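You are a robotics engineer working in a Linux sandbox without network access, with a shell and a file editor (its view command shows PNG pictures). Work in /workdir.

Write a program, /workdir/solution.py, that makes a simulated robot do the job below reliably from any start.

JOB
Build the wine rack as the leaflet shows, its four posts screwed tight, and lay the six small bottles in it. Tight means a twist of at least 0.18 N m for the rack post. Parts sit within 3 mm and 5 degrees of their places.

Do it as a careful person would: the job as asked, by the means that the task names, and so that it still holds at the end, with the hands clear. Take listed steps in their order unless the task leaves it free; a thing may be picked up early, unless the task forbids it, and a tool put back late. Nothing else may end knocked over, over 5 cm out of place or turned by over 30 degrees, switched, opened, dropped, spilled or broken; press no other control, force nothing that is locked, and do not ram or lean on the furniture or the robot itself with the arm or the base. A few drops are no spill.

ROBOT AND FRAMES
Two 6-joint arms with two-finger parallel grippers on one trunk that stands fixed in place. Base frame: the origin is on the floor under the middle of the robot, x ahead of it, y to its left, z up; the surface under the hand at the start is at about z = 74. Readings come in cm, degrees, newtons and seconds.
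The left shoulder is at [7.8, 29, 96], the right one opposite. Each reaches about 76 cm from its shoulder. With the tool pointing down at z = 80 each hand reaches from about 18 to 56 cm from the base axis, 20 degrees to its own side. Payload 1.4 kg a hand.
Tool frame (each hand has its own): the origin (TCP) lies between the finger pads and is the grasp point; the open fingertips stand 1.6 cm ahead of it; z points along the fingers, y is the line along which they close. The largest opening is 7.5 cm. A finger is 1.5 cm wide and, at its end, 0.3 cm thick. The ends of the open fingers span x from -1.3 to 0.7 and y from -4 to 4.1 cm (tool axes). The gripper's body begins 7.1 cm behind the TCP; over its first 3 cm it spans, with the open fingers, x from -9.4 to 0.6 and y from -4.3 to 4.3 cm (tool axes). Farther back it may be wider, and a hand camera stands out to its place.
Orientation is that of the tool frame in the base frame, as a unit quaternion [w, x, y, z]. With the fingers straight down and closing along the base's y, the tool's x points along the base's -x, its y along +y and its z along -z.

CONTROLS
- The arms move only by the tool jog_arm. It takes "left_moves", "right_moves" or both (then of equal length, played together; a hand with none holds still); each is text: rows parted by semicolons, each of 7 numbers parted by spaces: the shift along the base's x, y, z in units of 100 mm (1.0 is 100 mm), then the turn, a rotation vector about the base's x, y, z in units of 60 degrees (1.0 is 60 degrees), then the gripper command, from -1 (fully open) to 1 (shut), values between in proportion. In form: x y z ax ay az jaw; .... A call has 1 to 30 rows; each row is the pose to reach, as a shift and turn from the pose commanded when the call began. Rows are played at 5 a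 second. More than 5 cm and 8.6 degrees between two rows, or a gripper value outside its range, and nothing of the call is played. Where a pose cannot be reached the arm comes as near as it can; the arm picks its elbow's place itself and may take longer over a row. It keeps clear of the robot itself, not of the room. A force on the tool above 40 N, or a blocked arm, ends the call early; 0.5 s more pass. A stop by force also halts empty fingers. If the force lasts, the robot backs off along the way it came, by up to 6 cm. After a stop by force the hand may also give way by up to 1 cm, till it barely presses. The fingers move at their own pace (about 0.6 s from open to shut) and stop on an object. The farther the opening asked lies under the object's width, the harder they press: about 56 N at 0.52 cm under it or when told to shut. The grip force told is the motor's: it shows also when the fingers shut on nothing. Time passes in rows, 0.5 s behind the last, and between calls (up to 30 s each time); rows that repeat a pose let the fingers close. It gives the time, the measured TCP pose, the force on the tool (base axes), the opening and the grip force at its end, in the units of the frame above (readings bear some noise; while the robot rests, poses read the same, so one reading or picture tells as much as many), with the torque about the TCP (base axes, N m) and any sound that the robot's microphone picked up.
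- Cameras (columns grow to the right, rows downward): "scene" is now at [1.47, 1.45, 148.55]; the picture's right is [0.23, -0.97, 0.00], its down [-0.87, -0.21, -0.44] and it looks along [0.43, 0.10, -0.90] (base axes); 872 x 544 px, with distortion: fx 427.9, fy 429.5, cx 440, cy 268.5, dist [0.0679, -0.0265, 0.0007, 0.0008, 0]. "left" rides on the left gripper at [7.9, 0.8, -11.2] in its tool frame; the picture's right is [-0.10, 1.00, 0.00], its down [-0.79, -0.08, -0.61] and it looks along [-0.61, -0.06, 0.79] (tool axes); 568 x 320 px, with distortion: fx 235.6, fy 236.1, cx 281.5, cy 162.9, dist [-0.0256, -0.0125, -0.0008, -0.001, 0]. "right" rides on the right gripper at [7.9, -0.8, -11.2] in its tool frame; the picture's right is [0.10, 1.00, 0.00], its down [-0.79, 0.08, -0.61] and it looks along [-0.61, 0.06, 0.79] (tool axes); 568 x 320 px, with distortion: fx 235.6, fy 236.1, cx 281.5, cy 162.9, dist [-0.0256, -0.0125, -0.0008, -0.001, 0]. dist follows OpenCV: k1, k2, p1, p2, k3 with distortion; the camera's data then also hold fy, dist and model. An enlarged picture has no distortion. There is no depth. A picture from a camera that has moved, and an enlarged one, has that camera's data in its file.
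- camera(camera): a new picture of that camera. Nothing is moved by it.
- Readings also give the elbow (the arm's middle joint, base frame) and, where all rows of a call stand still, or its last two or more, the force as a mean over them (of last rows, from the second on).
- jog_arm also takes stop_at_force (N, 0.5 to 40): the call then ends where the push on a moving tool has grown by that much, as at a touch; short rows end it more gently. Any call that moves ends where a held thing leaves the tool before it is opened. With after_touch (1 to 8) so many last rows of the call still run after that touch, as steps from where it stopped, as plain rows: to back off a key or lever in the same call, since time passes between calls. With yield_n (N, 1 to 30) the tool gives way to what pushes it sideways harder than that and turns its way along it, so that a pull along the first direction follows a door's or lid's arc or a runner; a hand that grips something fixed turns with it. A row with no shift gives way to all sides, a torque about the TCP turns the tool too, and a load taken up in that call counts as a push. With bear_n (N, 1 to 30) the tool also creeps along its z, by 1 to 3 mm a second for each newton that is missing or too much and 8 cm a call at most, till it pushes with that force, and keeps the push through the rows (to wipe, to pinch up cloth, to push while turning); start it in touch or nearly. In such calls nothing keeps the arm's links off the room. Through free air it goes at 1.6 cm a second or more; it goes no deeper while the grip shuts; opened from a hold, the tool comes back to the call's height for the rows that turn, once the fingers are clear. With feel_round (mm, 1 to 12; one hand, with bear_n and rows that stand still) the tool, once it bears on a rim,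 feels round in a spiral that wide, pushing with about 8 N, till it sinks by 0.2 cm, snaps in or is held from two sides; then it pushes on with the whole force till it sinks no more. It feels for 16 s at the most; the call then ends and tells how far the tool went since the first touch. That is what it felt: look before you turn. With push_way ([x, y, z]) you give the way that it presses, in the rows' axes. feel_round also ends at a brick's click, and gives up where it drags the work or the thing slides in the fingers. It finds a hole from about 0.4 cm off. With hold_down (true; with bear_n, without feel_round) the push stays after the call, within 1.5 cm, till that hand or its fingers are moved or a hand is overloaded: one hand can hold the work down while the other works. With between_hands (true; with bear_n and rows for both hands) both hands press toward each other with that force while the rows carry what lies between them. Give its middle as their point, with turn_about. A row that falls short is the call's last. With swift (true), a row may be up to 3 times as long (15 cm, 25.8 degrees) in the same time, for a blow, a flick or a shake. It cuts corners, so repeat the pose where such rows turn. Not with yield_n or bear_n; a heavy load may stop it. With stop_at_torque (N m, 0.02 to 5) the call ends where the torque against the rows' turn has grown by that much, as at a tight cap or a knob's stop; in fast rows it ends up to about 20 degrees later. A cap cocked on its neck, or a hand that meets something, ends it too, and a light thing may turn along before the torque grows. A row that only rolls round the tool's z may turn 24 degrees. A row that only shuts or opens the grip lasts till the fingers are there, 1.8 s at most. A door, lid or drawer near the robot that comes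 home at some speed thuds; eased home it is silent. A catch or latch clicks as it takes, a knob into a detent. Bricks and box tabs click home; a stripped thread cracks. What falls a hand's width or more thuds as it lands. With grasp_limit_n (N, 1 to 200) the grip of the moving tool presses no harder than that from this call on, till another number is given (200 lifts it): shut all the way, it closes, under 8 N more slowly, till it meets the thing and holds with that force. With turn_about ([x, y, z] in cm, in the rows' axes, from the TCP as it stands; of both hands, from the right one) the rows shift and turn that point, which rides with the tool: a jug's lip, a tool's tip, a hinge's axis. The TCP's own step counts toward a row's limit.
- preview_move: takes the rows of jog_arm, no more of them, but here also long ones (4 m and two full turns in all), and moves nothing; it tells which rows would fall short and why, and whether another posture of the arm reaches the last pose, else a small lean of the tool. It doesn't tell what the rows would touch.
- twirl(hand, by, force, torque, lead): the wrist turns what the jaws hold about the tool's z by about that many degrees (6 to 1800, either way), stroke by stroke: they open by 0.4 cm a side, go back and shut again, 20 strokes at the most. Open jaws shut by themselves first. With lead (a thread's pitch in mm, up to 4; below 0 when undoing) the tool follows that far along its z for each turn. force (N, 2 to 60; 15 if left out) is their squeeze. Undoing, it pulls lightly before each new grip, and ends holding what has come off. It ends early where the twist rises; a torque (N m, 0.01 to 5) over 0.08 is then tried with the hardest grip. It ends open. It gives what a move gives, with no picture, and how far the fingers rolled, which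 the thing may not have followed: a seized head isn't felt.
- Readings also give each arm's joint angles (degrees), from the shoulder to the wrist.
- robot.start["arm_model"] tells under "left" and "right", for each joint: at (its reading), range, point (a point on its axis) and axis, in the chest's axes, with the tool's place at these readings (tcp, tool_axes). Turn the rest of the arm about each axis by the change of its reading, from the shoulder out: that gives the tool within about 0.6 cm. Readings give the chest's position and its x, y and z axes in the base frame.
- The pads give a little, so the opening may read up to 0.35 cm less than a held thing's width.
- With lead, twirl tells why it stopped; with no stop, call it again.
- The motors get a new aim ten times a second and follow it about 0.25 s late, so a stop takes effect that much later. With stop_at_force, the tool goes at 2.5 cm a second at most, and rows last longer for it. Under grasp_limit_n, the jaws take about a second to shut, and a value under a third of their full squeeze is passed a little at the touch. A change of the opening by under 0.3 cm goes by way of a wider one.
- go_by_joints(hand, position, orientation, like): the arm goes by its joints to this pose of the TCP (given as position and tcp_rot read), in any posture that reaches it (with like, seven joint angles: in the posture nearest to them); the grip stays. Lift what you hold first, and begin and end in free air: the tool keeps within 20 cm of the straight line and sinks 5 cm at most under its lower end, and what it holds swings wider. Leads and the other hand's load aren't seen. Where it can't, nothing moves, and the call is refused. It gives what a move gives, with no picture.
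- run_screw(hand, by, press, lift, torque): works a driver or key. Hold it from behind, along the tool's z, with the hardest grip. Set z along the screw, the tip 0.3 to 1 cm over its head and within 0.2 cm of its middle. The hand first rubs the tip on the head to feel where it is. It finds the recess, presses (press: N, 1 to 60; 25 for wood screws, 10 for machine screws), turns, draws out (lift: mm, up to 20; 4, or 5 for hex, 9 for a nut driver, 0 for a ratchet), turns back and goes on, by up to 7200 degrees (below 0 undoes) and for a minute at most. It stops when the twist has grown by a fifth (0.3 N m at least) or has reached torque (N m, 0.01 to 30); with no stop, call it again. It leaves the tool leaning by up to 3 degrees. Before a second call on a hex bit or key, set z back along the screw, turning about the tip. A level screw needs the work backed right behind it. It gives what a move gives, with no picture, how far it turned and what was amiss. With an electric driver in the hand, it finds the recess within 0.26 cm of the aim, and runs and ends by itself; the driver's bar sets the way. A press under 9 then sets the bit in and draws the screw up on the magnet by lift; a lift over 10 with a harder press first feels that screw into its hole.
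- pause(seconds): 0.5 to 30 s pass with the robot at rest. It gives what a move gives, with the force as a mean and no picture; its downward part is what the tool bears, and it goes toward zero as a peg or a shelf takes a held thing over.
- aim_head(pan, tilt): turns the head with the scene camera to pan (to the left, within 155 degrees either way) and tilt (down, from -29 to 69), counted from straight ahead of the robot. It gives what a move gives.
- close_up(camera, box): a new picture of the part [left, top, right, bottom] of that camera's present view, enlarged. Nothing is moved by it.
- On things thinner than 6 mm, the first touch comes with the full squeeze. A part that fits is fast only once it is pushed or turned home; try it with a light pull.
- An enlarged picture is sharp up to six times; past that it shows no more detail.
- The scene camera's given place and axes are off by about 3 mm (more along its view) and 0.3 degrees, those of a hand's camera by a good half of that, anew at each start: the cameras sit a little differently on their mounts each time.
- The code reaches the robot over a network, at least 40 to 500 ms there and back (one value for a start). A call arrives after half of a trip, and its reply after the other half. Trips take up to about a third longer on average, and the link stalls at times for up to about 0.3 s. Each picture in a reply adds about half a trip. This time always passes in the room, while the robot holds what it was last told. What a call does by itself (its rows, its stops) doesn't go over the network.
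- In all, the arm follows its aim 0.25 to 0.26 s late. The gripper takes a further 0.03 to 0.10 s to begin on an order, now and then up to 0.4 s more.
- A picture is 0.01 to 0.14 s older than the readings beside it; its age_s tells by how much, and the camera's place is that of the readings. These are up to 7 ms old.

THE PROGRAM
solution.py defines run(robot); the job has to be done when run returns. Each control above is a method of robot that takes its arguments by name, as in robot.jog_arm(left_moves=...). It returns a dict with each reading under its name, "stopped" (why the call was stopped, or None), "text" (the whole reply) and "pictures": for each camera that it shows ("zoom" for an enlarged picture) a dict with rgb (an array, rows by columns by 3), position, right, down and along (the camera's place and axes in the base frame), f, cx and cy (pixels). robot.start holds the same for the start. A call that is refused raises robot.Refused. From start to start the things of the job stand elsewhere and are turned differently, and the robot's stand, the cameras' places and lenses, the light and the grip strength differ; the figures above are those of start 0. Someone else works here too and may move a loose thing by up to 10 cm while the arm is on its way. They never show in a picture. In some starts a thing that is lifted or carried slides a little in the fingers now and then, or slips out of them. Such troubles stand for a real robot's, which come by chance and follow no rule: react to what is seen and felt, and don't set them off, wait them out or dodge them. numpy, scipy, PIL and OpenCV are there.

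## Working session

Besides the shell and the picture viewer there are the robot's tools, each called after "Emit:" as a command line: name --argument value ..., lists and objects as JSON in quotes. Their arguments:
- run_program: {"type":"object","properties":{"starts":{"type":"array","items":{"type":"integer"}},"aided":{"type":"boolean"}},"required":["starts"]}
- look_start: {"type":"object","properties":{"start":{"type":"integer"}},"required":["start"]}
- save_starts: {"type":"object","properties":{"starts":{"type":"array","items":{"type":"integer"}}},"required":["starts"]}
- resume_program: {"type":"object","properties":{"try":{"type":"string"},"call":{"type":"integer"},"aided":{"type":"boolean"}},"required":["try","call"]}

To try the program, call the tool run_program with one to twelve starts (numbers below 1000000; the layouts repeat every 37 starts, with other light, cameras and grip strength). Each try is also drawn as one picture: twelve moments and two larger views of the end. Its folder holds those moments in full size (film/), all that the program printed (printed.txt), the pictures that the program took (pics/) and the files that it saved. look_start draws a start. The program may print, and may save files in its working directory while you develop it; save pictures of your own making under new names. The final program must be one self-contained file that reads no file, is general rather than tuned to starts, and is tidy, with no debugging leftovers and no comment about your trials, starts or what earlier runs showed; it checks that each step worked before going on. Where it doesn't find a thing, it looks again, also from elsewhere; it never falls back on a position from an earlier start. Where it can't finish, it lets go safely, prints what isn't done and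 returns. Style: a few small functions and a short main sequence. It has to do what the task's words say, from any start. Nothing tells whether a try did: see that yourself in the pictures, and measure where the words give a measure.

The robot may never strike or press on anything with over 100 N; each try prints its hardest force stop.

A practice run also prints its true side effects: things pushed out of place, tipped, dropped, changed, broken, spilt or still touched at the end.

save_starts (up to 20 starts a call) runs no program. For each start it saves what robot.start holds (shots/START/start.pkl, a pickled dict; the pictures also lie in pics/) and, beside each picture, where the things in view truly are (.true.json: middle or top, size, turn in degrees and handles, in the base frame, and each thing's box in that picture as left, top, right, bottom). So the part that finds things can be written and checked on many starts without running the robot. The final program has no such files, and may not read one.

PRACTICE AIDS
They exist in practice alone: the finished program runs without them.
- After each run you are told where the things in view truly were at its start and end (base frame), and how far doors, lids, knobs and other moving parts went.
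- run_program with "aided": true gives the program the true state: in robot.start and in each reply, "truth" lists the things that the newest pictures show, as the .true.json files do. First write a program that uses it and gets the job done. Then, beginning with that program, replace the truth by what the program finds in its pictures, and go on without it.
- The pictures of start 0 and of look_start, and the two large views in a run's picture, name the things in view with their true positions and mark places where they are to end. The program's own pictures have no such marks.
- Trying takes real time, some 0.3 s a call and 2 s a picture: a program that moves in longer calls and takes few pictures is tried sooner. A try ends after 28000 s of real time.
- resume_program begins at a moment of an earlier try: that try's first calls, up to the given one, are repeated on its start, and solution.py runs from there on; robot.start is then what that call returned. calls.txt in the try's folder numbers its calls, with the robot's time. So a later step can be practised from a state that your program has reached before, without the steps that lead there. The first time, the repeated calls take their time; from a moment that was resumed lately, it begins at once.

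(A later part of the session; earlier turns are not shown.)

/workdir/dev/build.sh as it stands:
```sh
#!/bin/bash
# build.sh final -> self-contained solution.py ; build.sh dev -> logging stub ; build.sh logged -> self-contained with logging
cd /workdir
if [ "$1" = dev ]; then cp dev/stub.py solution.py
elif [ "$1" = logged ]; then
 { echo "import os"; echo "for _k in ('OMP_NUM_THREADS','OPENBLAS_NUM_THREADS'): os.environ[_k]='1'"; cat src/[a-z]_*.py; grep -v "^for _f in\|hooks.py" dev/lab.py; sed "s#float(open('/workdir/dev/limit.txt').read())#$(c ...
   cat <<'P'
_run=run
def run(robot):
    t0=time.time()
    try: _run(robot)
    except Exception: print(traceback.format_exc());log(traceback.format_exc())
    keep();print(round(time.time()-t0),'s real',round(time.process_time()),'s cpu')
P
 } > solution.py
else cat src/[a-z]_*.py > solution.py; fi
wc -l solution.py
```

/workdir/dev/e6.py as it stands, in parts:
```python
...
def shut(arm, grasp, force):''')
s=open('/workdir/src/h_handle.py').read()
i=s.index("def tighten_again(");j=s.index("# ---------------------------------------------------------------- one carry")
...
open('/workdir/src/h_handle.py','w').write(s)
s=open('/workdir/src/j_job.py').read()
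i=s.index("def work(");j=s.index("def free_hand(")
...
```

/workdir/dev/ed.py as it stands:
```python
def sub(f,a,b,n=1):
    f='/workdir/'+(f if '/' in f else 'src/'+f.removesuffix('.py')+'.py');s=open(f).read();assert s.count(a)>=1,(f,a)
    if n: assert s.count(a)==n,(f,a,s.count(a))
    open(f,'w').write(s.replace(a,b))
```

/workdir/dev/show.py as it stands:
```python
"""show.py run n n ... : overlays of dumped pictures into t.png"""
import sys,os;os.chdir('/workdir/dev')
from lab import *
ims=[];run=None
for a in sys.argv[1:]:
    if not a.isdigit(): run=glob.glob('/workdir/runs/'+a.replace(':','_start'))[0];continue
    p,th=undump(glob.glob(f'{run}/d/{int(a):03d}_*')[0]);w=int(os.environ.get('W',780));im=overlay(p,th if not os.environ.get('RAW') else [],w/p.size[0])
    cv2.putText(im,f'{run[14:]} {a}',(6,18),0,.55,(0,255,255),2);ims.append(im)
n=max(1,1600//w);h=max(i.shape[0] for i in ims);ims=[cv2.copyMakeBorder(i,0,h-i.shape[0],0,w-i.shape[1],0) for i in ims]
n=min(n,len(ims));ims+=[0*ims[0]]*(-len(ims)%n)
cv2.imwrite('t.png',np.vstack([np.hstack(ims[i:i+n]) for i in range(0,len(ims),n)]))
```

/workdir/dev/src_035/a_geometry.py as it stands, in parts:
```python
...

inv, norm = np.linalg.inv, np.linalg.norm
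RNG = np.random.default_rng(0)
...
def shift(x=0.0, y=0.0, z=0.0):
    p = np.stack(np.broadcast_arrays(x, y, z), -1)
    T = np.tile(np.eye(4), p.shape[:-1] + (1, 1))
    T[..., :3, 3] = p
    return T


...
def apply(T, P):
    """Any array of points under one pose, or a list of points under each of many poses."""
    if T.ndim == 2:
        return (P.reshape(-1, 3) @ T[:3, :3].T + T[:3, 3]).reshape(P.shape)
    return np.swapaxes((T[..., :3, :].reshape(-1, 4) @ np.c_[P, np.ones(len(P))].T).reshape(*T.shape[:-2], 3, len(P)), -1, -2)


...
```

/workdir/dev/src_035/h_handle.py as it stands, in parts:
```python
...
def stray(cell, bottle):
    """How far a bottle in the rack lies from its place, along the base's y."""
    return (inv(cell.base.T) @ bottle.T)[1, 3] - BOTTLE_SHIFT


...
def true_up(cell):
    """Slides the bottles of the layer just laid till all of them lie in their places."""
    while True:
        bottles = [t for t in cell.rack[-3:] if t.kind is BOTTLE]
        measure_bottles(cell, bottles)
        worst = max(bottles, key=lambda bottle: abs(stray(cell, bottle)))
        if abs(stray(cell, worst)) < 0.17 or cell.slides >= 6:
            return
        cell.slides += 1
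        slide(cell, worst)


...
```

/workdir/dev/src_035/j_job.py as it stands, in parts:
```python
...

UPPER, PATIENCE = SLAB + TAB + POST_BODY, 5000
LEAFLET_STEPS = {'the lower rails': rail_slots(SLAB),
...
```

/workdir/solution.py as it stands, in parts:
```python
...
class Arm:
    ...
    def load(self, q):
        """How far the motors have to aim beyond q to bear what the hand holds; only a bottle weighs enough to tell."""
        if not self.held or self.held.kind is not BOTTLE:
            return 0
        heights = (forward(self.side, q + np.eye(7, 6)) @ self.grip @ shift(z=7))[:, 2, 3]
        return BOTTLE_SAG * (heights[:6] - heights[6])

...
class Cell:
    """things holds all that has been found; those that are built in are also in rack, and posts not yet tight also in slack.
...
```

```bash
cd /workdir; nproc; env | grep -i "thread\|omp\|blas"; cat dev/lab.py; cat runs/035_start225/printed.txt; grep -n "setNumThreads" src/* dev/lab.py; cat dev/ev10.py; head -3 dev/end035.txt
```

```text
2
"""development support: the library plus logging, picture dumps and snapshots (none of it goes into the final program)"""
import os
for _k in ('OMP_NUM_THREADS','OPENBLAS_NUM_THREADS'): os.environ[_k]='1'
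import glob,pickle,time,copy,traceback,sys
for _f in sorted(glob.glob('/workdir/src/[a-z]_*.py')): exec(compile(open(_f).read(),_f,'exec'))
cv2.setNumThreads(0)
np.set_printoptions(precision=2,suppress=True,linewidth=200)
KINDS={'slate base':BASE,'cross tie':TIE,'rack post':POST,'small merlot bottle':BOTTLE,'neck rail':NECK_RAIL,'bottle rail':BOTTLE_RAIL}
ALLKINDS={k.name:k for k in ALL_KINDS}
CELL=[];_log=[]
def log(*a):
    if not _log: _log.append(open('log.txt','w',buffering=1))
    print(f"{CELL[0].link.now['t']:7.1f}" if CELL else '',*a,file=_log[0])
def from_truth(truth):
    return [Thing(KINDS[t['name']],shift(*t['centre'][:2],t['foot_top_z'][0])@turn('z',t['yaw'])) for t in truth if t['tilt']<45]
def overlay(pic,things,k=1.5):
    im=cv2.resize(pic.rgb[...,::-1],None,fx=k,fy=k,interpolation=cv2.INTER_CUBIC)
    for c in cv2.findContours(pic.hidden,cv2.RETR_LIST,cv2.CHAIN_APPROX_NONE)[0]: cv2.polylines(im,[(c*k).astype(np.int32)],True,(255,128,0),1)
    for t in things:
        for p in (pic.project(t.T,*t.edges(pic.eye,things))[1]+.5)*k-.5: cv2.circle(im,tuple(np.round(p*8).astype(int)),7,(0,255,0),-1,cv2.LINE_AA,3)
    return im
def pack(things): return [(t.kind.name,t.T) for t in things]
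def unpack(L): return [Thing(ALLKINDS[k],T) for k,T in L]
_n=[0]
def dump(pic,things,tag):
    """stores the picture and the model for later drawing (show.py)"""
    _n[0]+=1;os.makedirs('d',exist_ok=True)
    pickle.dump((cv2.imencode('.jpg',pic.rgb,[1,95])[1],pic.T,pic.f,pic.centre,np.packbits(pic.hidden),pack(things)),open(f'd/{_n[0]:03d}_{tag}.pkl','wb'));return _n[0]
def undump(f):
    j,T,fo,c,h,L=pickle.load(open(f,'rb'));p=Picture(cv2.imdecode(j,1),T,fo,c);p.hidden=np.unpackbits(h)[:p.hidden.size].reshape(p.hidden.shape);return p,unpack(L)
def tw(A,B): return between(A,B)/TWIST_UNITS
def nm(t): return f'{t.kind.name}({t.middle[0]:.0f},{t.middle[1]:.0f},{t.middle[2]:.1f})' if t else 'table'
def snapshot(c):
    ix=lambda t:c.things.index(t) if t in c.things else None
    return copy.deepcopy(dict(things=pack(c.things),rack=[ix(t) for t in c.rack],slack=[ix(t) for t in c.slack],drags=c.drags,misses=[(c.arms.index(a),T) for a,T in c.misses],head_fix=c.head_fix,head=c.head and (c.head.T,c.head.f,c.head.centre),lens=c.lens,
        arms=[{**{k:v for k,v in a.__dict__.items() if k not in('link','held')},'held':ix(a.held)} for a in c.arms]))
def revive(robot,s):
    class R: start={**robot.start,'pictures':{'scene':{'dist':s['lens']}}}
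    c=Cell(R);c.link.robot=robot;c.things=unpack(s['things']);c.rack=[c.things[i] for i in s['rack']];c.slack=[c.things[i] for i in s.get('slack',[])];c.drags=s.get('drags',0);c.misses=[(c.arms[a],T) for a,T in s.get('misses',[])];c.head_fix=s['head_fix'];c.head=Picture(np.zeros((544,872,3),np.uint8),*s['head'])
    for a,d in zip(c.arms,s['arms']): a.__dict__.update(copy.deepcopy({k:v for k,v in d.items() if k!='astray'}));a.held=None if d['held'] is None else c.things[d['held']]
    return c
def states(folder):
    out=[];f=open(f'/workdir/runs/{folder}/states.pkl','rb')
    try:
        while 1: out.append(pickle.load(f))
    except Exception: return out
def restore(robot,folder):
    t,s,now=min(states(folder),key=lambda e:abs(e[0]-robot.start['t']));print('restored',t,robot.start['t']);return revive(robot,s)
def offline(folder,t=1e9):
    t,s,now=min(states(folder)[::-1],key=lambda e:abs(e[0]-t))
    class R: start=now
    return revive(R,s)
def keep():
    c=CELL[0];pickle.dump((c.link.now['t'],snapshot(c),{k:v for k,v in c.link.now.items() if k not in('pictures','arm_model','text')}),open('states.pkl','ab'))
_call=Link.__call__;NCALL=[0]
def _logged(self,control,**kw):
    keep();NCALL[0]+=1
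    r=_call(self,control,**kw)
    odd=[l for l in r['text'].split('\n') if l and not l.startswith(('t:','left_','right_','chest','head','truth')) and 'joints allow' not in l and not l.startswith('stops so far')]
    if odd and control not in('close_up','camera'): log('   >>',NCALL[0],control,odd)
    return r
Link.__call__=_logged
_init=Cell.__init__
def _made(self,robot): _init(self,robot);CELL[:]=[self]
Cell.__init__=_made
def wrap(owner,name):
    def deco(f):
        old=owner[name] if isinstance(owner,dict) else getattr(owner,name)
        new=lambda *a,**k:f(old,*a,**k)
        owner.__setitem__(name,new) if isinstance(owner,dict) else setattr(owner,name,new)
    return deco
G=globals()
@wrap(Cell,'look')
def _(old,c,arm,*a,**k):
    T=arm.T;p,ok=old(c,arm,*a,**k);s=support([p],[t for t in c.things if t is not arm.held and norm(t.middle-T[:3,3])<45],c.things)
    log(' look',arm.name[0],dump(p,c.things,'look'),'ok' if ok else 'FAILED','moved',tw(T,arm.T),'off',arm.offset,arm.errors[12:],f'sup {s[0]:.2f} {s[1]}');return p,ok
@wrap(Cell,'track')
def _(old,c,p,things,*a,**k):
    T=things[0].T;r=old(c,p,things,*a,**k);log('  track',*[dump(x,c.things,'track') for x in p],nm(things[0]),len(things),tw(T,things[0].T),f'{r[0]:.2f} {r[1]:.0f}');return r
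@wrap(G,'find')
def _(old,p,known,kinds,*a):
    t=time.process_time();new=old(p,known,kinds,*a);known=known+new
    if kinds: log(' find',dump(p,known,'find'),*a,f'{time.process_time()-t:.1f}s',[f'{nm(t)} {support([p],[t],known)[0]:.2f}' for t in new],'lacking',[k.name for k in ALL_KINDS if sum(t.kind is k for t in known)<k.count])
    return new
@wrap(Arm,'follow')
def _(old,arm,path,*a,**k):
    old(arm,path,*a,**k);T=shift(*arm.errors[12:])@forward(arm.side,path[-1]);log('   move',arm.name[0],len(path),arm.T[:3,3],'err',tw(T,arm.T),'dq',arm.q-path[-1],'sag',arm.sag,'lag',arm.lag)
@wrap(Arm,'resync')
def _(old,arm): log('   resync',arm.name,arm.aim-arm.reading);old(arm)
if os.path.exists('/workdir/dev/hooks.py'): exec(compile(open('/workdir/dev/hooks.py').read(),'hooks','exec'))
trouble: the post is not where it was
done
5064 s real 188 s cpu
dev/lab.py:6:cv2.setNumThreads(0)
"""errors of the true end places; input rows: start | base x y yaw | x y z ... of the other parts"""
import sys,numpy as np
np.set_printoptions(precision=2,suppress=True,linewidth=200)
def nominal(z):
    if z in(79.5,88.1): return 'bottle',[(x,.35) for x in(-7.5,0,7.5)]
    if z==82.2: return 'post',[(x,y) for x in(-13.5,13.5) for y in(-5.5,5.5)]
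    if z==86.4: return 'tie',[(-13.5,0),(13.5,0)]
    return 'rail',[(0,5.5 if z in(77.0,85.6) else -5.5)]
for l in open(sys.argv[1]):
    s,b,r=l.split('|');b=np.array(b.split(),float);P=np.array(r.replace(',',' ').split(),float).reshape(-1,3)
    yaw=b[2] if np.sin(np.radians(b[2]))<0 else b[2]-180;best=None
    K=[nominal(z) for z in P[:,2]]
    for a in np.radians(yaw+np.linspace(-.5,.5,21)):
        Q=(P[:,:2]-b[:2])@np.array([[np.cos(a),-np.sin(a)],[np.sin(a),np.cos(a)]])
        E=np.array([min((q-n for n in np.array(k[1])),key=np.linalg.norm) for q,k in zip(Q,K)])
        c=sum((e**2).sum() for e,k in zip(E,K) if k[0]=='post')
        if best is None or c<best[0]: best=c,E
    E=best[1];d=np.linalg.norm(E,axis=1)
    print(s,len(P),{n:round(float(max(x for x,k in zip(d,K) if k[0]==n)),2) for n in('post','rail','tie','bottle')},'bottle y',np.array([e[1] for e,k in zip(E,K) if k[0]=='bottle']))
225|38.1 -12.1 -87|32.7 -12.4 77.4 43.5 -11.9 85.6 37.4 1.4 86.4 37.9 -4.6 88.1 38.1 -4.6 79.5 38.4 -12.2 88.1 32.6 -12.4 86.0 43.6 -11.8 77.0 38.7 -25.6 86.4 38.7 -19.6 79.5 38.5 -12.1 79.5 38.8 -19.6 88.1 42.9 1.7 82.2 31.9 1.1 82.2 33.2 -25.8 82.2
252|40.6 -6.8 -88|35.1 -7.0 86.0 46.1 -6.7 85.6 40.1 6.7 86.4 41.2 -14.4 79.5 40.4 0.6 79.5 41.0 -6.8 88.1 35.1 -7.1 77.4 46.1 -6.7 77.0 41.1 -20.3 86.4 40.8 0.7 88.1 41.1 -14.3 88.1 40.9 -6.9 79.5 34.6 6.5 82.2 35.6 -20.5 82.2 45.6 6.9 82.2
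226|36.8 -2.7 80|31.4 -1.7 77.4 42.2 -3.6 85.6 39.0 10.6 86.4 38.4 4.7 88.1 37.1 -2.7 88.1 35.8 -10.1 79.5 31.3 -1.7 86.0 42.2 -3.6 77.0 34.4 -15.9 86.4 37.1 -2.7 79.5 38.6 4.7 79.5 35.6 -10.1 88.1 33.7 11.5 82.2 44.5 9.6 82.2 29.0 -15.1 82.2
```

```bash
cd /workdir; python - <<'E'
import sys; sys.path.insert(0,'dev')
from ed import sub
sub('src/h_handle.py','abs(stray(cell, worst)) < 0.17','abs(stray(cell, worst)) < 0.14')
sub('src/j_job.py','POST_BODY, 5000','POST_BODY, 4000')
sub('src/a_geometry.py',"inv, norm = np.linalg.inv","cv2.setNumThreads(0)\ninv, norm = np.linalg.inv")
E
diff -r src dev/src_035; dev/build.sh final
cat > /tmp/tt.py <<'E'
import time,pickle,sys,glob
import numpy as np
sys.path.insert(0,'/workdir')
import solution as S
print(np.show_config(mode='dicts')['Build Dependencies']['blas']['name'])
st=pickle.load(open(sorted(glob.glob('/workdir/shots/*/start.pkl'))[0],'rb'))
class R:
    start=st
    class Refused(Exception): pass
c=S.Cell(R)
t=time.time();p=time.process_time()
P=np.random.rand(3000,3)
for i in range(300): S.apply(S.shift(np.arange(100.)),P)
print(time.time()-t,time.process_time()-p)
E
python /tmp/tt.py; OPENBLAS_NUM_THREADS=1 python /tmp/tt.py
```

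```text
diff -r src/a_geometry.py dev/src_035/a_geometry.py
13d12
< cv2.setNumThreads(0)
diff -r src/h_handle.py dev/src_035/h_handle.py
366c366
<         if abs(stray(cell, worst)) < 0.14 or cell.slides >= 6:
---
>         if abs(stray(cell, worst)) < 0.17 or cell.slides >= 6:
diff -r src/j_job.py dev/src_035/j_job.py
13c13
< UPPER, PATIENCE = SLAB + TAB + POST_BODY, 4000
---
> UPPER, PATIENCE = SLAB + TAB + POST_BODY, 5000
2189 solution.py
scipy-openblas
0.14309239387512207 0.277942624
scipy-openblas
0.18693232536315918 0.18680669299999997
```

```bash
cd /workdir; cp -r src dev/src_036; cp solution.py dev/solution_036.py
```

```text
(no output)
```

Emit:
run_program --starts '[249,251,253,254,255,258,260,261,264,267,270]'

```text
start 249: the program ran to its end; ended at 1895 s after 1031 calls; force stops 0; side effects: none; picture: runs/036_start249/film.png
truly, at the start (base frame, cm): slate base middle [40.1, -9.1, 76.1], turned 90.0 degrees; neck rail middle [35.0, 13.5, 76.6], turned 0.0 degrees; bottle rail middle [35.0, 18.7, 76.2], turned 0.0 degrees; cross tie middle [43.3, 26.9, 75.4], turned -7.0 degrees; small merlot bottle middle [25.1, 50.3, 76.4], turned -1.0 degrees; small merlot bottle middle [34.4, 41.5, 83.2], turned 9.0 degrees; small merlot bottle middle [27.0, 23.9, 84.0], turned -170.0 degrees; neck rail middle [35.0, -28.5, 76.6], turned 0.0 degrees; bottle rail middle [35.0, -33.7, 76.2], turned 0.0 degrees; cross tie middle [33.5, -46.9, 75.4], turned -118.0 degrees; small merlot bottle middle [20.1, -65.5, 76.3], turned -4.0 degrees; small merlot bottle middle [22.9, -39.5, 84.0], turned 134.0 degrees; small merlot bottle middle [42.7, -43.7, 84.0], turned -12.0 degrees; rack post middle [30.1, 32.9, 79.8], turned 60.0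 degrees; rack post middle [26.3, 6.6, 79.0], turned -143.0 degrees; rack post middle [33.6, -57.3, 79.0], turned 120.0 degrees
truly, at the end (base frame, cm): slate base middle [40.1, -9.1, 76.1], turned 89.0 degrees; neck rail middle [34.6, -9.0, 86.0], turned -90.0 degrees; bottle rail middle [45.6, -9.3, 85.6], turned 89.0 degrees; cross tie middle [40.3, 4.3, 86.4], turned 0.0 degrees; small merlot bottle middle [40.5, -1.6, 88.1], turned 89.0 degrees; small merlot bottle middle [40.4, -9.2, 79.5], turned 89.0 degrees; small merlot bottle middle [40.4, -1.7, 79.5], turned 89.0 degrees; neck rail middle [34.5, -9.2, 77.4], turned 90.0 degrees; bottle rail middle [45.5, -9.3, 77.0], turned 89.0 degrees; cross tie middle [40.0, -22.7, 86.4], turned 0.0 degrees; small merlot bottle middle [40.3, -16.6, 88.1], turned -91.0 degrees; small merlot bottle middle [40.3, -9.2, 88.1], turned 89.0 degrees; small merlot bottle middle [40.2, -16.7, 79.5], turned 89.0 degrees; rack post middle [45.7, 4.3, 82.2], turned 71.0 degrees; rack post middle [34.7, 4.4, 82.2], turned -140.0 degrees; rack post middle [34.4, -22.6, 82.2], turned -114.0 degrees
done

start 251: the program ran to its end; ended at 1787 s after 1136 calls; force stops 0; side effects: none; picture: runs/036_start251/film.png
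truly, at the start (base frame, cm): slate base middle [47.5, -2.5, 76.1], turned -90.0 degrees; neck rail middle [45.0, 18.5, 76.6], turned 0.0 degrees; bottle rail middle [45.0, 23.7, 76.2], turned 0.0 degrees; cross tie middle [53.5, 29.5, 75.4], turned 0.0 degrees; small merlot bottle middle [37.4, 38.9, 84.0], turned 122.0 degrees; small merlot bottle middle [30.0, 32.7, 84.0], turned 84.0 degrees; small merlot bottle middle [55.3, 41.4, 84.0], turned 80.0 degrees; neck rail middle [62.2, -10.5, 75.9], turned -85.0 degrees; bottle rail middle [45.0, -28.7, 76.2], turned 0.0 degrees; cross tie middle [34.4, -14.2, 74.6], turned -107.0 degrees; small merlot bottle middle [35.3, -51.2, 83.2], turned -49.0 degrees; small merlot bottle middle [52.8, -59.7, 76.3], turned -2.0 degrees; small merlot bottle middle [60.7, -47.0, 84.0], turned 92.0 degrees; rack post middle [32.1, 12.1, 79.0], turned 34.0 degrees; rack post middle [39.7, 47.6, 79.0], turned 126.0 degrees; rack post middle [45.1, -36.6, 79.8], turned 142.0 degrees
truly, at the end (base frame, cm): slate base middle [39.9, -2.6, 76.1], turned -90.0 degrees; neck rail middle [34.4, -2.7, 77.4], turned -90.0 degrees; bottle rail middle [45.3, -2.7, 77.0], turned -90.0 degrees; cross tie middle [39.8, 10.9, 86.4], turned 0.0 degrees; small merlot bottle middle [40.2, 4.8, 79.5], turned -89.0 degrees; small merlot bottle middle [40.2, -10.2, 79.5], turned -90.0 degrees; small merlot bottle middle [40.2, -2.7, 88.1], turned -90.0 degrees; neck rail middle [34.3, -2.7, 86.0], turned -90.0 degrees; bottle rail middle [45.4, -2.7, 85.6], turned 90.0 degrees; cross tie middle [39.9, -16.2, 86.4], turned 0.0 degrees; small merlot bottle middle [40.3, -2.7, 79.5], turned 90.0 degrees; small merlot bottle middle [40.3, 4.8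, 88.1], turned 88.0 degrees; small merlot bottle middle [40.1, -10.2, 88.1], turned -90.0 degrees; rack post middle [34.4, 10.9, 82.2], turned 87.0 degrees; rack post middle [45.4, 10.8, 82.2], turned 112.0 degrees; rack post middle [34.3, -16.1, 82.2], turned -118.0 degrees
trouble: the right arm was stopped: stopped in row 10 (right hand): the held thing left the tool; the commanded pose is now the measured one
done

start 253: the program ran to its end; ended at 1957 s after 1311 calls; force stops 0; side effects: none; picture: runs/036_start253/film.png
truly, at the start (base frame, cm): slate base middle [42.5, 2.5, 76.1], turned -90.0 degrees; neck rail middle [40.0, 23.5, 76.6], turned 0.0 degrees; bottle rail middle [40.0, 28.7, 76.2], turned 0.0 degrees; cross tie middle [56.2, 51.9, 75.1], turned -93.0 degrees; small merlot bottle middle [37.3, 50.3, 83.2], turned -11.0 degrees; small merlot bottle middle [45.7, 36.0, 84.0], turned -104.0 degrees; small merlot bottle middle [47.7, 60.5, 76.3], turned -178.0 degrees; neck rail middle [55.7, 0.8, 75.9], turned 80.0 degrees; bottle rail middle [40.0, -23.7, 76.2], turned 0.0 degrees; cross tie middle [37.0, -29.9, 75.4], turned 179.0 degrees; small merlot bottle middle [41.5, -55.3, 76.3], turned -4.0 degrees; small merlot bottle middle [30.3, -46.3, 83.2], turned -96.0 degrees; small merlot bottle middle [43.9, -36.1, 84.0], turned 47.0 degrees; rack post middle [30.3, 15.3, 79.0], turned 63.0 degrees; rack post middle [24.7, 32.7, 79.8], turned -127.0 degrees; rack post middle [32.2, -34.4, 79.8], turned -157.0 degrees
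truly, at the end (base frame, cm): slate base middle [40.9, 1.5, 76.1], turned -95.0 degrees; neck rail middle [35.4, 2.0, 86.0], turned -95.0 degrees; bottle rail middle [46.4, 1.1, 85.6], turned -95.0 degrees; cross tie middle [41.9, 15.0, 86.4], turned 176.0 degrees; small merlot bottle middle [41.4, 1.5, 79.5], turned -94.0 degrees; small merlot bottle middle [41.8, 9.0, 79.5], turned 86.0 degrees; small merlot bottle middle [41.9, 9.0, 88.1], turned -95.0 degrees; neck rail middle [35.5, 1.9, 77.4], turned 85.0 degrees; bottle rail middle [46.5, 1.2, 77.0], turned 85.0 degrees; cross tie middle [39.9, -11.9, 86.4], turned 175.0 degrees; small merlot bottle middle [40.6, -5.9, 88.1], turned -93.0 degrees; small merlot bottle middle [40.7, -6.0, 79.5], turned 88.0 degrees; small merlot bottle middle [41.2, 1.5, 88.1], turned -95.0 degrees; rack post middle [47.4, 14.5, 82.2], turned 144.0 degrees; rack post middle [36.5, 15.4, 82.2], turned 102.0 degrees; rack post middle [34.3, -11.5, 82.2], turned -106.0 degrees
trouble: the left arm was stopped: stopped in row 10 (left hand): the held thing left the tool; the commanded pose is now the measured one
done

start 254: the program ran to its end; ended at 1862 s after 1142 calls; force stops 0; side effects: none; picture: runs/036_start254/film.png
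truly, at the start (base frame, cm): slate base middle [42.2, 1.2, 76.1], turned -93.0 degrees; neck rail middle [56.1, 4.6, 75.9], turned 95.0 degrees; bottle rail middle [40.0, 28.7, 76.2], turned 0.0 degrees; cross tie middle [48.5, 34.5, 75.4], turned 0.0 degrees; small merlot bottle middle [38.4, 56.0, 83.2], turned -127.0 degrees; small merlot bottle middle [42.0, 41.4, 84.0], turned -174.0 degrees; small merlot bottle middle [49.9, 47.2, 84.0], turned 162.0 degrees; neck rail middle [40.0, -18.5, 76.6], turned 0.0 degrees; bottle rail middle [40.0, -23.7, 76.2], turned 0.0 degrees; cross tie middle [62.0, -33.9, 74.6], turned -91.0 degrees; small merlot bottle middle [39.1, -29.7, 84.0], turned -61.0 degrees; small merlot bottle middle [37.7, -42.1, 84.0], turned 70.0 degrees; small merlot bottle middle [49.9, -46.6, 83.2], turned 71.0 degrees; rack post middle [30.8, 49.1, 79.0], turned -81.0 degrees; rack post middle [33.5, 39.8, 79.8], turned 4.0 degrees; rack post middle [28.6, 0.4, 79.0], turned -124.0 degrees
truly, at the end (base frame, cm): slate base middle [39.7, 2.4, 76.1], turned -83.0 degrees; neck rail middle [34.3, 1.7, 86.0], turned 98.0 degrees; bottle rail middle [45.2, 3.2, 77.0], turned -83.0 degrees; cross tie middle [38.0, 15.8, 86.4], turned 8.0 degrees; small merlot bottle middle [40.0, 2.5, 79.5], turned 97.0 degrees; small merlot bottle middle [39.1, 9.9, 88.1], turned 98.0 degrees; small merlot bottle middle [40.2, 2.5, 88.1], turned 97.0 degrees; neck rail middle [34.2, 1.7, 77.4], turned 97.0 degrees; bottle rail middle [45.2, 3.1, 85.6], turned 97.0 degrees; cross tie middle [41.3, -11.0, 86.4], turned 8.0 degrees; small merlot bottle middle [41.0, -5.0, 88.1], turned 98.0 degrees; small merlot bottle middle [40.9, -4.9, 79.5], turned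 -83.0 degrees; small merlot bottle middle [39.2, 9.9, 79.5], turned -82.0 degrees; rack post middle [43.5, 16.5, 82.2], turned -87.0 degrees; rack post middle [46.9, -10.3, 82.2], turned 166.0 degrees; rack post middle [32.6, 15.1, 82.2], turned -33.0 degrees
done

start 255: the program ran to its end; ended at 2000 s after 1268 calls; force stops 1, the hardest at 41 N; side effects: none; picture: runs/036_start255/film.png
truly, at the start (base frame, cm): slate base middle [40.6, -8.7, 76.1], turned -92.0 degrees; neck rail middle [40.0, 13.5, 76.6], turned 0.0 degrees; bottle rail middle [40.0, 18.7, 76.2], turned 0.0 degrees; cross tie middle [48.5, 24.5, 75.4], turned 0.0 degrees; small merlot bottle middle [34.1, 45.1, 83.2], turned 37.0 degrees; small merlot bottle middle [42.0, 49.6, 76.3], turned 2.0 degrees; small merlot bottle middle [50.8, 36.8, 84.0], turned -153.0 degrees; neck rail middle [40.0, -28.5, 76.6], turned 0.0 degrees; bottle rail middle [40.0, -33.7, 76.2], turned 0.0 degrees; cross tie middle [61.3, -37.7, 74.6], turned -80.0 degrees; small merlot bottle middle [25.9, -42.8, 84.0], turned -26.0 degrees; small merlot bottle middle [45.1, -51.0, 84.0], turned -130.0 degrees; small merlot bottle middle [55.5, -16.5, 83.2], turned -176.0 degrees; rack post middle [43.8, 30.2, 79.8], turned 163.0 degrees; rack post middle [23.8, 43.2, 79.0], turned 52.0 degrees; rack post middle [59.6, -55.8, 79.0], turned 10.0 degrees
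truly, at the end (base frame, cm): slate base middle [40.5, -8.5, 76.1], turned -92.0 degrees; neck rail middle [35.0, -8.4, 77.4], turned -92.0 degrees; bottle rail middle [46.1, -8.8, 85.6], turned -92.0 degrees; cross tie middle [40.9, 5.0, 86.4], turned -2.0 degrees; small merlot bottle middle [40.9, -8.6, 79.5], turned -92.0 degrees; small merlot bottle middle [41.0, -1.1, 88.1], turned 88.0 degrees; small merlot bottle middle [41.2, -1.1, 79.5], turned -92.0 degrees; neck rail middle [34.9, -8.4, 86.0], turned 88.0 degrees; bottle rail middle [46.1, -8.8, 77.0], turned 88.0 degrees; cross tie middle [39.9, -22.0, 86.4], turned -2.0 degrees; small merlot bottle middle [40.7, -8.6, 88.1], turned -92.0 degrees; small merlot bottle middle [40.5, -16.1, 88.1], turned 88.0 degrees; small merlot bottle middle [40.4, -16.1, 79.5], turned 90.0 degrees; rack post middle [46.5, 4.8, 82.2], turned 174.0 degrees; rack post middle [35.5, 5.1, 82.2], turned -92.0 degrees; rack post middle [34.5, -21.8, 82.2], turned 127.0 degrees
trouble: the bottle does not sit in the fingers as it should
trouble: the right arm was stopped: stopped in row 15 (right hand): the force on the tool passed its limit at 41 N (the readings are from after the stop); the commanded pose is now the measured one
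trouble: the bottle is not where it was
done

start 258: the program ran to its end; ended at 2220 s after 1188 calls; force stops 0; side effects: none; picture: runs/036_start258/film.png
truly, at the start (base frame, cm): slate base middle [45.3, -7.8, 76.1], turned -89.0 degrees; neck rail middle [43.2, 11.9, 76.6], turned -3.0 degrees; bottle rail middle [40.0, 18.7, 76.2], turned 0.0 degrees; cross tie middle [51.8, 23.3, 75.4], turned -173.0 degrees; small merlot bottle middle [29.9, 46.4, 83.2], turned -88.0 degrees; small merlot bottle middle [27.8, 2.0, 83.2], turned -168.0 degrees; small merlot bottle middle [46.6, 40.4, 83.2], turned -31.0 degrees; neck rail middle [40.8, -28.0, 76.6], turned 0.0 degrees; bottle rail middle [40.9, -33.2, 76.2], turned 0.0 degrees; cross tie middle [54.0, -40.6, 75.4], turned -179.0 degrees; small merlot bottle middle [26.7, -16.3, 83.2], turned -28.0 degrees; small merlot bottle middle [53.4, -56.6, 83.2], turned 73.0 degrees; small merlot bottle middle [41.2, -50.8, 84.0], turned 95.0 degrees; rack post middle [31.1, -6.5, 79.0], turned -142.0 degrees; rack post middle [30.0, 26.9, 79.8], turned -39.0 degrees; rack post middle [29.9, -51.5, 79.8], turned -157.0 degrees
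truly, at the end (base frame, cm): slate base middle [40.2, -7.5, 76.1], turned -92.0 degrees; neck rail middle [34.6, -7.4, 86.0], turned -92.0 degrees; bottle rail middle [45.6, -7.6, 85.6], turned -92.0 degrees; cross tie middle [40.5, 6.0, 86.4], turned 179.0 degrees; small merlot bottle middle [40.5, -7.5, 79.5], turned 89.0 degrees; small merlot bottle middle [40.2, -15.0, 88.1], turned -91.0 degrees; small merlot bottle middle [40.6, 0.0, 79.5], turned -91.0 degrees; neck rail middle [34.6, -7.4, 77.4], turned 88.0 degrees; bottle rail middle [45.6, -7.6, 77.0], turned 89.0 degrees; cross tie middle [39.8, -21.0, 86.4], turned 178.0 degrees; small merlot bottle middle [40.4, -15.0, 79.5], turned 89.0 degrees; small merlot bottle middle [40.8, 0.0, 88.1], turned -90.0 degrees; small merlot bottle middle [40.5, -7.5, 88.1], turned -92.0 degrees; rack post middle [34.3, -20.8, 82.2], turned -96.0 degrees; rack post middle [46.0, 5.9, 82.2], turned 21.0 degrees; rack post middle [35.0, 6.2, 82.2], turned 28.0 degrees
trouble: the right arm was stopped: stopped in row 10 (right hand): the held thing left the tool; the commanded pose is now the measured one
done

start 260: the program ran to its end; ended at 1956 s after 1046 calls; force stops 0; side effects: none; picture: runs/036_start260/film.png
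truly, at the start (base frame, cm): slate base middle [34.0, 2.5, 76.1], turned -91.0 degrees; neck rail middle [35.2, 24.0, 76.6], turned -2.0 degrees; bottle rail middle [35.4, 29.2, 76.2], turned -2.0 degrees; cross tie middle [21.1, 50.7, 75.2], turned -85.0 degrees; small merlot bottle middle [28.7, 41.4, 84.0], turned -22.0 degrees; small merlot bottle middle [36.9, 60.9, 76.3], turned -179.0 degrees; small merlot bottle middle [44.9, 44.2, 84.0], turned 1.0 degrees; neck rail middle [35.0, -18.5, 76.6], turned 0.0 degrees; bottle rail middle [31.5, -47.0, 75.4], turned 176.0 degrees; cross tie middle [38.4, -24.3, 75.4], turned 180.0 degrees; small merlot bottle middle [22.9, -25.2, 84.0], turned 164.0 degrees; small merlot bottle middle [64.5, -21.7, 76.4], turned 88.0 degrees; small merlot bottle middle [49.5, -36.0, 84.0], turned -59.0 degrees; rack post middle [22.0, 35.3, 79.8], turned 86.0 degrees; rack post middle [18.4, 12.2, 79.0], turned 10.0 degrees; rack post middle [46.7, -8.8, 79.0], turned 79.0 degrees
truly, at the end (base frame, cm): slate base middle [33.9, 2.5, 76.1], turned -92.0 degrees; neck rail middle [28.4, 2.7, 77.4], turned -92.0 degrees; bottle rail middle [39.4, 2.3, 77.0], turned -92.0 degrees; cross tie middle [34.4, 16.0, 86.4], turned 179.0 degrees; small merlot bottle middle [34.3, 2.5, 88.1], turned 88.0 degrees; small merlot bottle middle [34.5, 9.9, 88.1], turned -93.0 degrees; small merlot bottle middle [34.2, 2.5, 79.5], turned 88.0 degrees; neck rail middle [28.5, 2.6, 86.0], turned 88.0 degrees; bottle rail middle [39.5, 2.3, 85.6], turned -92.0 degrees; cross tie middle [33.6, -11.0, 86.4], turned 178.0 degrees; small merlot bottle middle [34.1, -5.0, 79.5], turned -92.0 degrees; small merlot bottle middle [34.0, -5.0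, 88.1], turned -91.0 degrees; small merlot bottle middle [34.4, 10.0, 79.5], turned 88.0 degrees; rack post middle [28.8, 16.2, 82.2], turned 93.0 degrees; rack post middle [39.8, 15.9, 82.2], turned -115.0 degrees; rack post middle [39.0, -11.1, 82.2], turned 129.0 degrees
trouble: the fingers did not close on it
trouble: the fingers did not close on it
done

start 261: the program ran to its end; ended at 2495 s after 1363 calls; force stops 8, the hardest at 40 N; side effects: none; picture: runs/036_start261/film.png
truly, at the start (base frame, cm): slate base middle [45.0, -9.9, 76.1], turned 167.0 degrees; neck rail middle [45.0, 13.5, 76.6], turned 0.0 degrees; bottle rail middle [45.0, 18.7, 76.2], turned 0.0 degrees; cross tie middle [44.0, 5.1, 74.6], turned -168.0 degrees; small merlot bottle middle [31.7, 49.1, 76.4], turned 5.0 degrees; small merlot bottle middle [58.5, 41.4, 83.2], turned -17.0 degrees; small merlot bottle middle [46.2, 42.3, 83.2], turned 56.0 degrees; neck rail middle [42.2, -54.3, 75.9], turned 179.0 degrees; bottle rail middle [45.0, -33.7, 76.2], turned 0.0 degrees; cross tie middle [60.9, -43.5, 75.4], turned -16.0 degrees; small merlot bottle middle [30.5, -46.0, 84.0], turned 25.0 degrees; small merlot bottle middle [45.5, -48.3, 84.0], turned -88.0 degrees; small merlot bottle middle [61.1, -65.4, 76.3], turned 178.0 degrees; rack post middle [51.5, 34.9, 79.8], turned 45.0 degrees; rack post middle [46.8, 27.3, 79.8], turned 46.0 degrees; rack post middle [38.3, -29.7, 79.8], turned 73.0 degrees
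truly, at the end (base frame, cm): slate base middle [42.3, -4.6, 76.1], turned 106.0 degrees; neck rail middle [37.0, -6.2, 77.4], turned -73.0 degrees; bottle rail middle [47.5, -3.1, 77.0], turned -74.0 degrees; cross tie middle [38.4, 8.3, 86.4], turned -163.0 degrees; small merlot bottle middle [40.7, 2.7, 88.1], turned 104.0 degrees; small merlot bottle middle [42.8, -4.6, 88.1], turned 106.0 degrees; small merlot bottle middle [42.6, -4.6, 79.5], turned 107.0 degrees; neck rail middle [37.1, -6.3, 86.0], turned -74.0 degrees; bottle rail middle [47.6, -3.1, 85.6], turned -74.0 degrees; cross tie middle [46.2, -17.6, 86.4], turned 17.0 degrees; small merlot bottle middle [44.7, -11.7, 79.5], turned 107.0 degrees; small merlot bottle middle [40.5, 2.7, 79.5], turned -76.0 degrees; small merlot bottle middle [44.8, -11.8, 88.1], turned 106.0 degrees; rack post middle [43.7, 9.9, 82.2], turned 102.0 degrees; rack post middle [33.2, 6.8, 82.2], turned 4.0 degrees; rack post middle [51.4, -16.0, 82.2], turned 25.0 degrees
trouble: the fingers did not close on it
trouble: something has been moved
done

start 264: the program ran to its end; ended at 1769 s after 1052 calls; force stops 0; side effects: none; picture: runs/036_start264/film.png
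truly, at the start (base frame, cm): slate base middle [37.5, -12.5, 76.1], turned -90.0 degrees; neck rail middle [35.0, 8.5, 76.6], turned 0.0 degrees; bottle rail middle [35.0, 13.7, 76.2], turned 0.0 degrees; cross tie middle [43.5, 19.5, 75.4], turned 0.0 degrees; small merlot bottle middle [22.7, -2.8, 83.2], turned -172.0 degrees; small merlot bottle middle [29.3, 40.8, 83.2], turned -130.0 degrees; small merlot bottle middle [39.9, 25.1, 84.0], turned 109.0 degrees; neck rail middle [35.0, -33.5, 76.6], turned 0.0 degrees; bottle rail middle [35.0, -38.7, 76.2], turned 0.0 degrees; cross tie middle [25.5, -56.7, 75.4], turned -111.0 degrees; small merlot bottle middle [43.6, -61.9, 83.2], turned 21.0 degrees; small merlot bottle middle [50.5, -26.6, 83.2], turned 72.0 degrees; small merlot bottle middle [45.9, -50.0, 84.0], turned 26.0 degrees; rack post middle [36.6, 38.0, 79.0], turned -100.0 degrees; rack post middle [25.6, 27.2, 79.8], turned 172.0 degrees; rack post middle [57.4, -39.6, 79.0], turned -112.0 degrees
truly, at the end (base frame, cm): slate base middle [37.5, -12.5, 76.1], turned -90.0 degrees; neck rail middle [32.0, -12.5, 77.4], turned 90.0 degrees; bottle rail middle [43.0, -12.5, 85.6], turned 90.0 degrees; cross tie middle [37.4, 0.9, 86.4], turned 0.0 degrees; small merlot bottle middle [37.8, -20.0, 88.1], turned -89.0 degrees; small merlot bottle middle [37.8, -12.5, 79.5], turned -89.0 degrees; small merlot bottle middle [37.9, -5.0, 88.1], turned 89.0 degrees; neck rail middle [32.0, -12.6, 86.0], turned 90.0 degrees; bottle rail middle [42.9, -12.5, 77.0], turned 90.0 degrees; cross tie middle [37.5, -26.0, 86.4], turned 0.0 degrees; small merlot bottle middle [37.7, -5.0, 79.5], turned -90.0 degrees; small merlot bottle middle [37.9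, -12.5, 88.1], turned 91.0 degrees; small merlot bottle middle [37.8, -20.0, 79.5], turned -90.0 degrees; rack post middle [43.0, 1.0, 82.2], turned 169.0 degrees; rack post middle [32.0, 1.0, 82.2], turned 61.0 degrees; rack post middle [43.0, -26.0, 82.2], turned -42.0 degrees
trouble: no free way for the right arm
done

start 267: the program ran to its end; ended at 2207 s after 1107 calls; force stops 0; side effects: none; picture: runs/036_start267/film.png
truly, at the start (base frame, cm): slate base middle [37.5, -2.5, 76.1], turned -90.0 degrees; neck rail middle [35.0, 18.5, 76.6], turned 0.0 degrees; bottle rail middle [35.0, 23.7, 76.2], turned 0.0 degrees; cross tie middle [36.1, 35.3, 75.4], turned 1.0 degrees; small merlot bottle middle [23.2, 45.5, 83.2], turned 55.0 degrees; small merlot bottle middle [36.3, 45.8, 83.2], turned -25.0 degrees; small merlot bottle middle [48.3, 40.4, 84.0], turned -67.0 degrees; neck rail middle [39.3, -23.4, 76.6], turned -5.0 degrees; bottle rail middle [40.9, -28.5, 76.2], turned 0.0 degrees; cross tie middle [46.3, -35.3, 75.4], turned 176.0 degrees; small merlot bottle middle [31.5, -42.4, 84.0], turned -68.0 degrees; small merlot bottle middle [33.7, -51.3, 83.2], turned 155.0 degrees; small merlot bottle middle [44.5, -60.5, 76.4], turned 1.0 degrees; rack post middle [26.2, -2.9, 79.0], turned -9.0 degrees; rack post middle [27.3, 29.8, 79.8], turned 167.0 degrees; rack post middle [20.8, -17.5, 79.0], turned -26.0 degrees
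truly, at the end (base frame, cm): slate base middle [37.5, -2.5, 76.1], turned -90.0 degrees; neck rail middle [32.0, -2.6, 77.4], turned -90.0 degrees; bottle rail middle [43.0, -2.6, 85.6], turned -90.0 degrees; cross tie middle [37.5, 11.0, 86.4], turned 0.0 degrees; small merlot bottle middle [37.9, 4.9, 88.1], turned 90.0 degrees; small merlot bottle middle [37.9, -2.6, 88.1], turned 89.0 degrees; small merlot bottle middle [37.9, -10.0, 79.5], turned 90.0 degrees; neck rail middle [32.0, -2.5, 86.0], turned 90.0 degrees; bottle rail middle [43.1, -2.4, 77.0], turned 90.0 degrees; cross tie middle [37.5, -16.0, 86.4], turned 180.0 degrees; small merlot bottle middle [37.9, 5.0, 79.5], turned 91.0 degrees; small merlot bottle middle [37.9, -2.5, 79.5], turned -89.0 degrees; small merlot bottle middle [37.8, -10.1, 88.1], turned -92.0 degrees; rack post middle [32.1, 11.0, 82.2], turned 30.0 degrees; rack post middle [43.1, 11.0, 82.2], turned 61.0 degrees; rack post middle [43.0, -16.0, 82.2], turned 90.0 degrees
done

start 270: the program ran to its end; ended at 2333 s after 1239 calls; force stops 0; side effects: none; picture: runs/036_start270/film.png
truly, at the start (base frame, cm): slate base middle [42.5, 2.5, 76.1], turned -90.0 degrees; neck rail middle [40.0, 23.5, 76.6], turned 0.0 degrees; bottle rail middle [46.9, 28.3, 76.2], turned -179.0 degrees; cross tie middle [54.0, 44.6, 75.4], turned 127.0 degrees; small merlot bottle middle [30.2, 51.2, 83.2], turned -15.0 degrees; small merlot bottle middle [38.3, 40.7, 84.0], turned 108.0 degrees; small merlot bottle middle [35.2, 59.6, 76.4], turned -15.0 degrees; neck rail middle [40.0, -18.5, 76.6], turned 0.0 degrees; bottle rail middle [40.0, -23.7, 76.2], turned 0.0 degrees; cross tie middle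 [50.1, -29.5, 75.4], turned 20.0 degrees; small merlot bottle middle [42.1, -46.3, 83.2], turned 52.0 degrees; small merlot bottle middle [33.6, -55.1, 76.4], turned 2.0 degrees; small merlot bottle middle [30.3, -28.9, 84.0], turned 167.0 degrees; rack post middle [32.0, 35.1, 79.8], turned -150.0 degrees; rack post middle [27.2, 39.9, 79.8], turned 157.0 degrees; rack post middle [61.5, -21.4, 79.0], turned -82.0 degrees
truly, at the end (base frame, cm): slate base middle [41.0, 3.1, 76.1], turned -84.0 degrees; neck rail middle [35.5, 2.4, 77.4], turned -84.0 degrees; bottle rail middle [46.5, 3.6, 77.0], turned 96.0 degrees; cross tie middle [39.5, 16.6, 86.4], turned 6.0 degrees; small merlot bottle middle [41.4, 3.0, 79.5], turned 100.0 degrees; small merlot bottle middle [41.3, 3.2, 88.1], turned -84.0 degrees; small merlot bottle middle [40.5, 10.6, 88.1], turned 97.0 degrees; neck rail middle [35.4, 2.6, 86.0], turned 96.0 degrees; bottle rail middle [46.4, 3.7, 85.6], turned 96.0 degrees; cross tie middle [42.4, -10.3, 86.4], turned 6.0 degrees; small merlot bottle middle [42.1, -4.5, 79.5], turned -84.0 degrees; small merlot bottle middle [42.0, -4.3, 88.1], turned -84.0 degrees; small merlot bottle middle [40.6, 10.5, 79.5], turned -84.0 degrees; rack post middle [45.0, 17.1, 82.2], turned -128.0 degrees; rack post middle [34.1, 15.9, 82.2], turned 23.0 degrees; rack post middle [47.9, -9.8, 82.2], turned -124.0 degrees
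done
```

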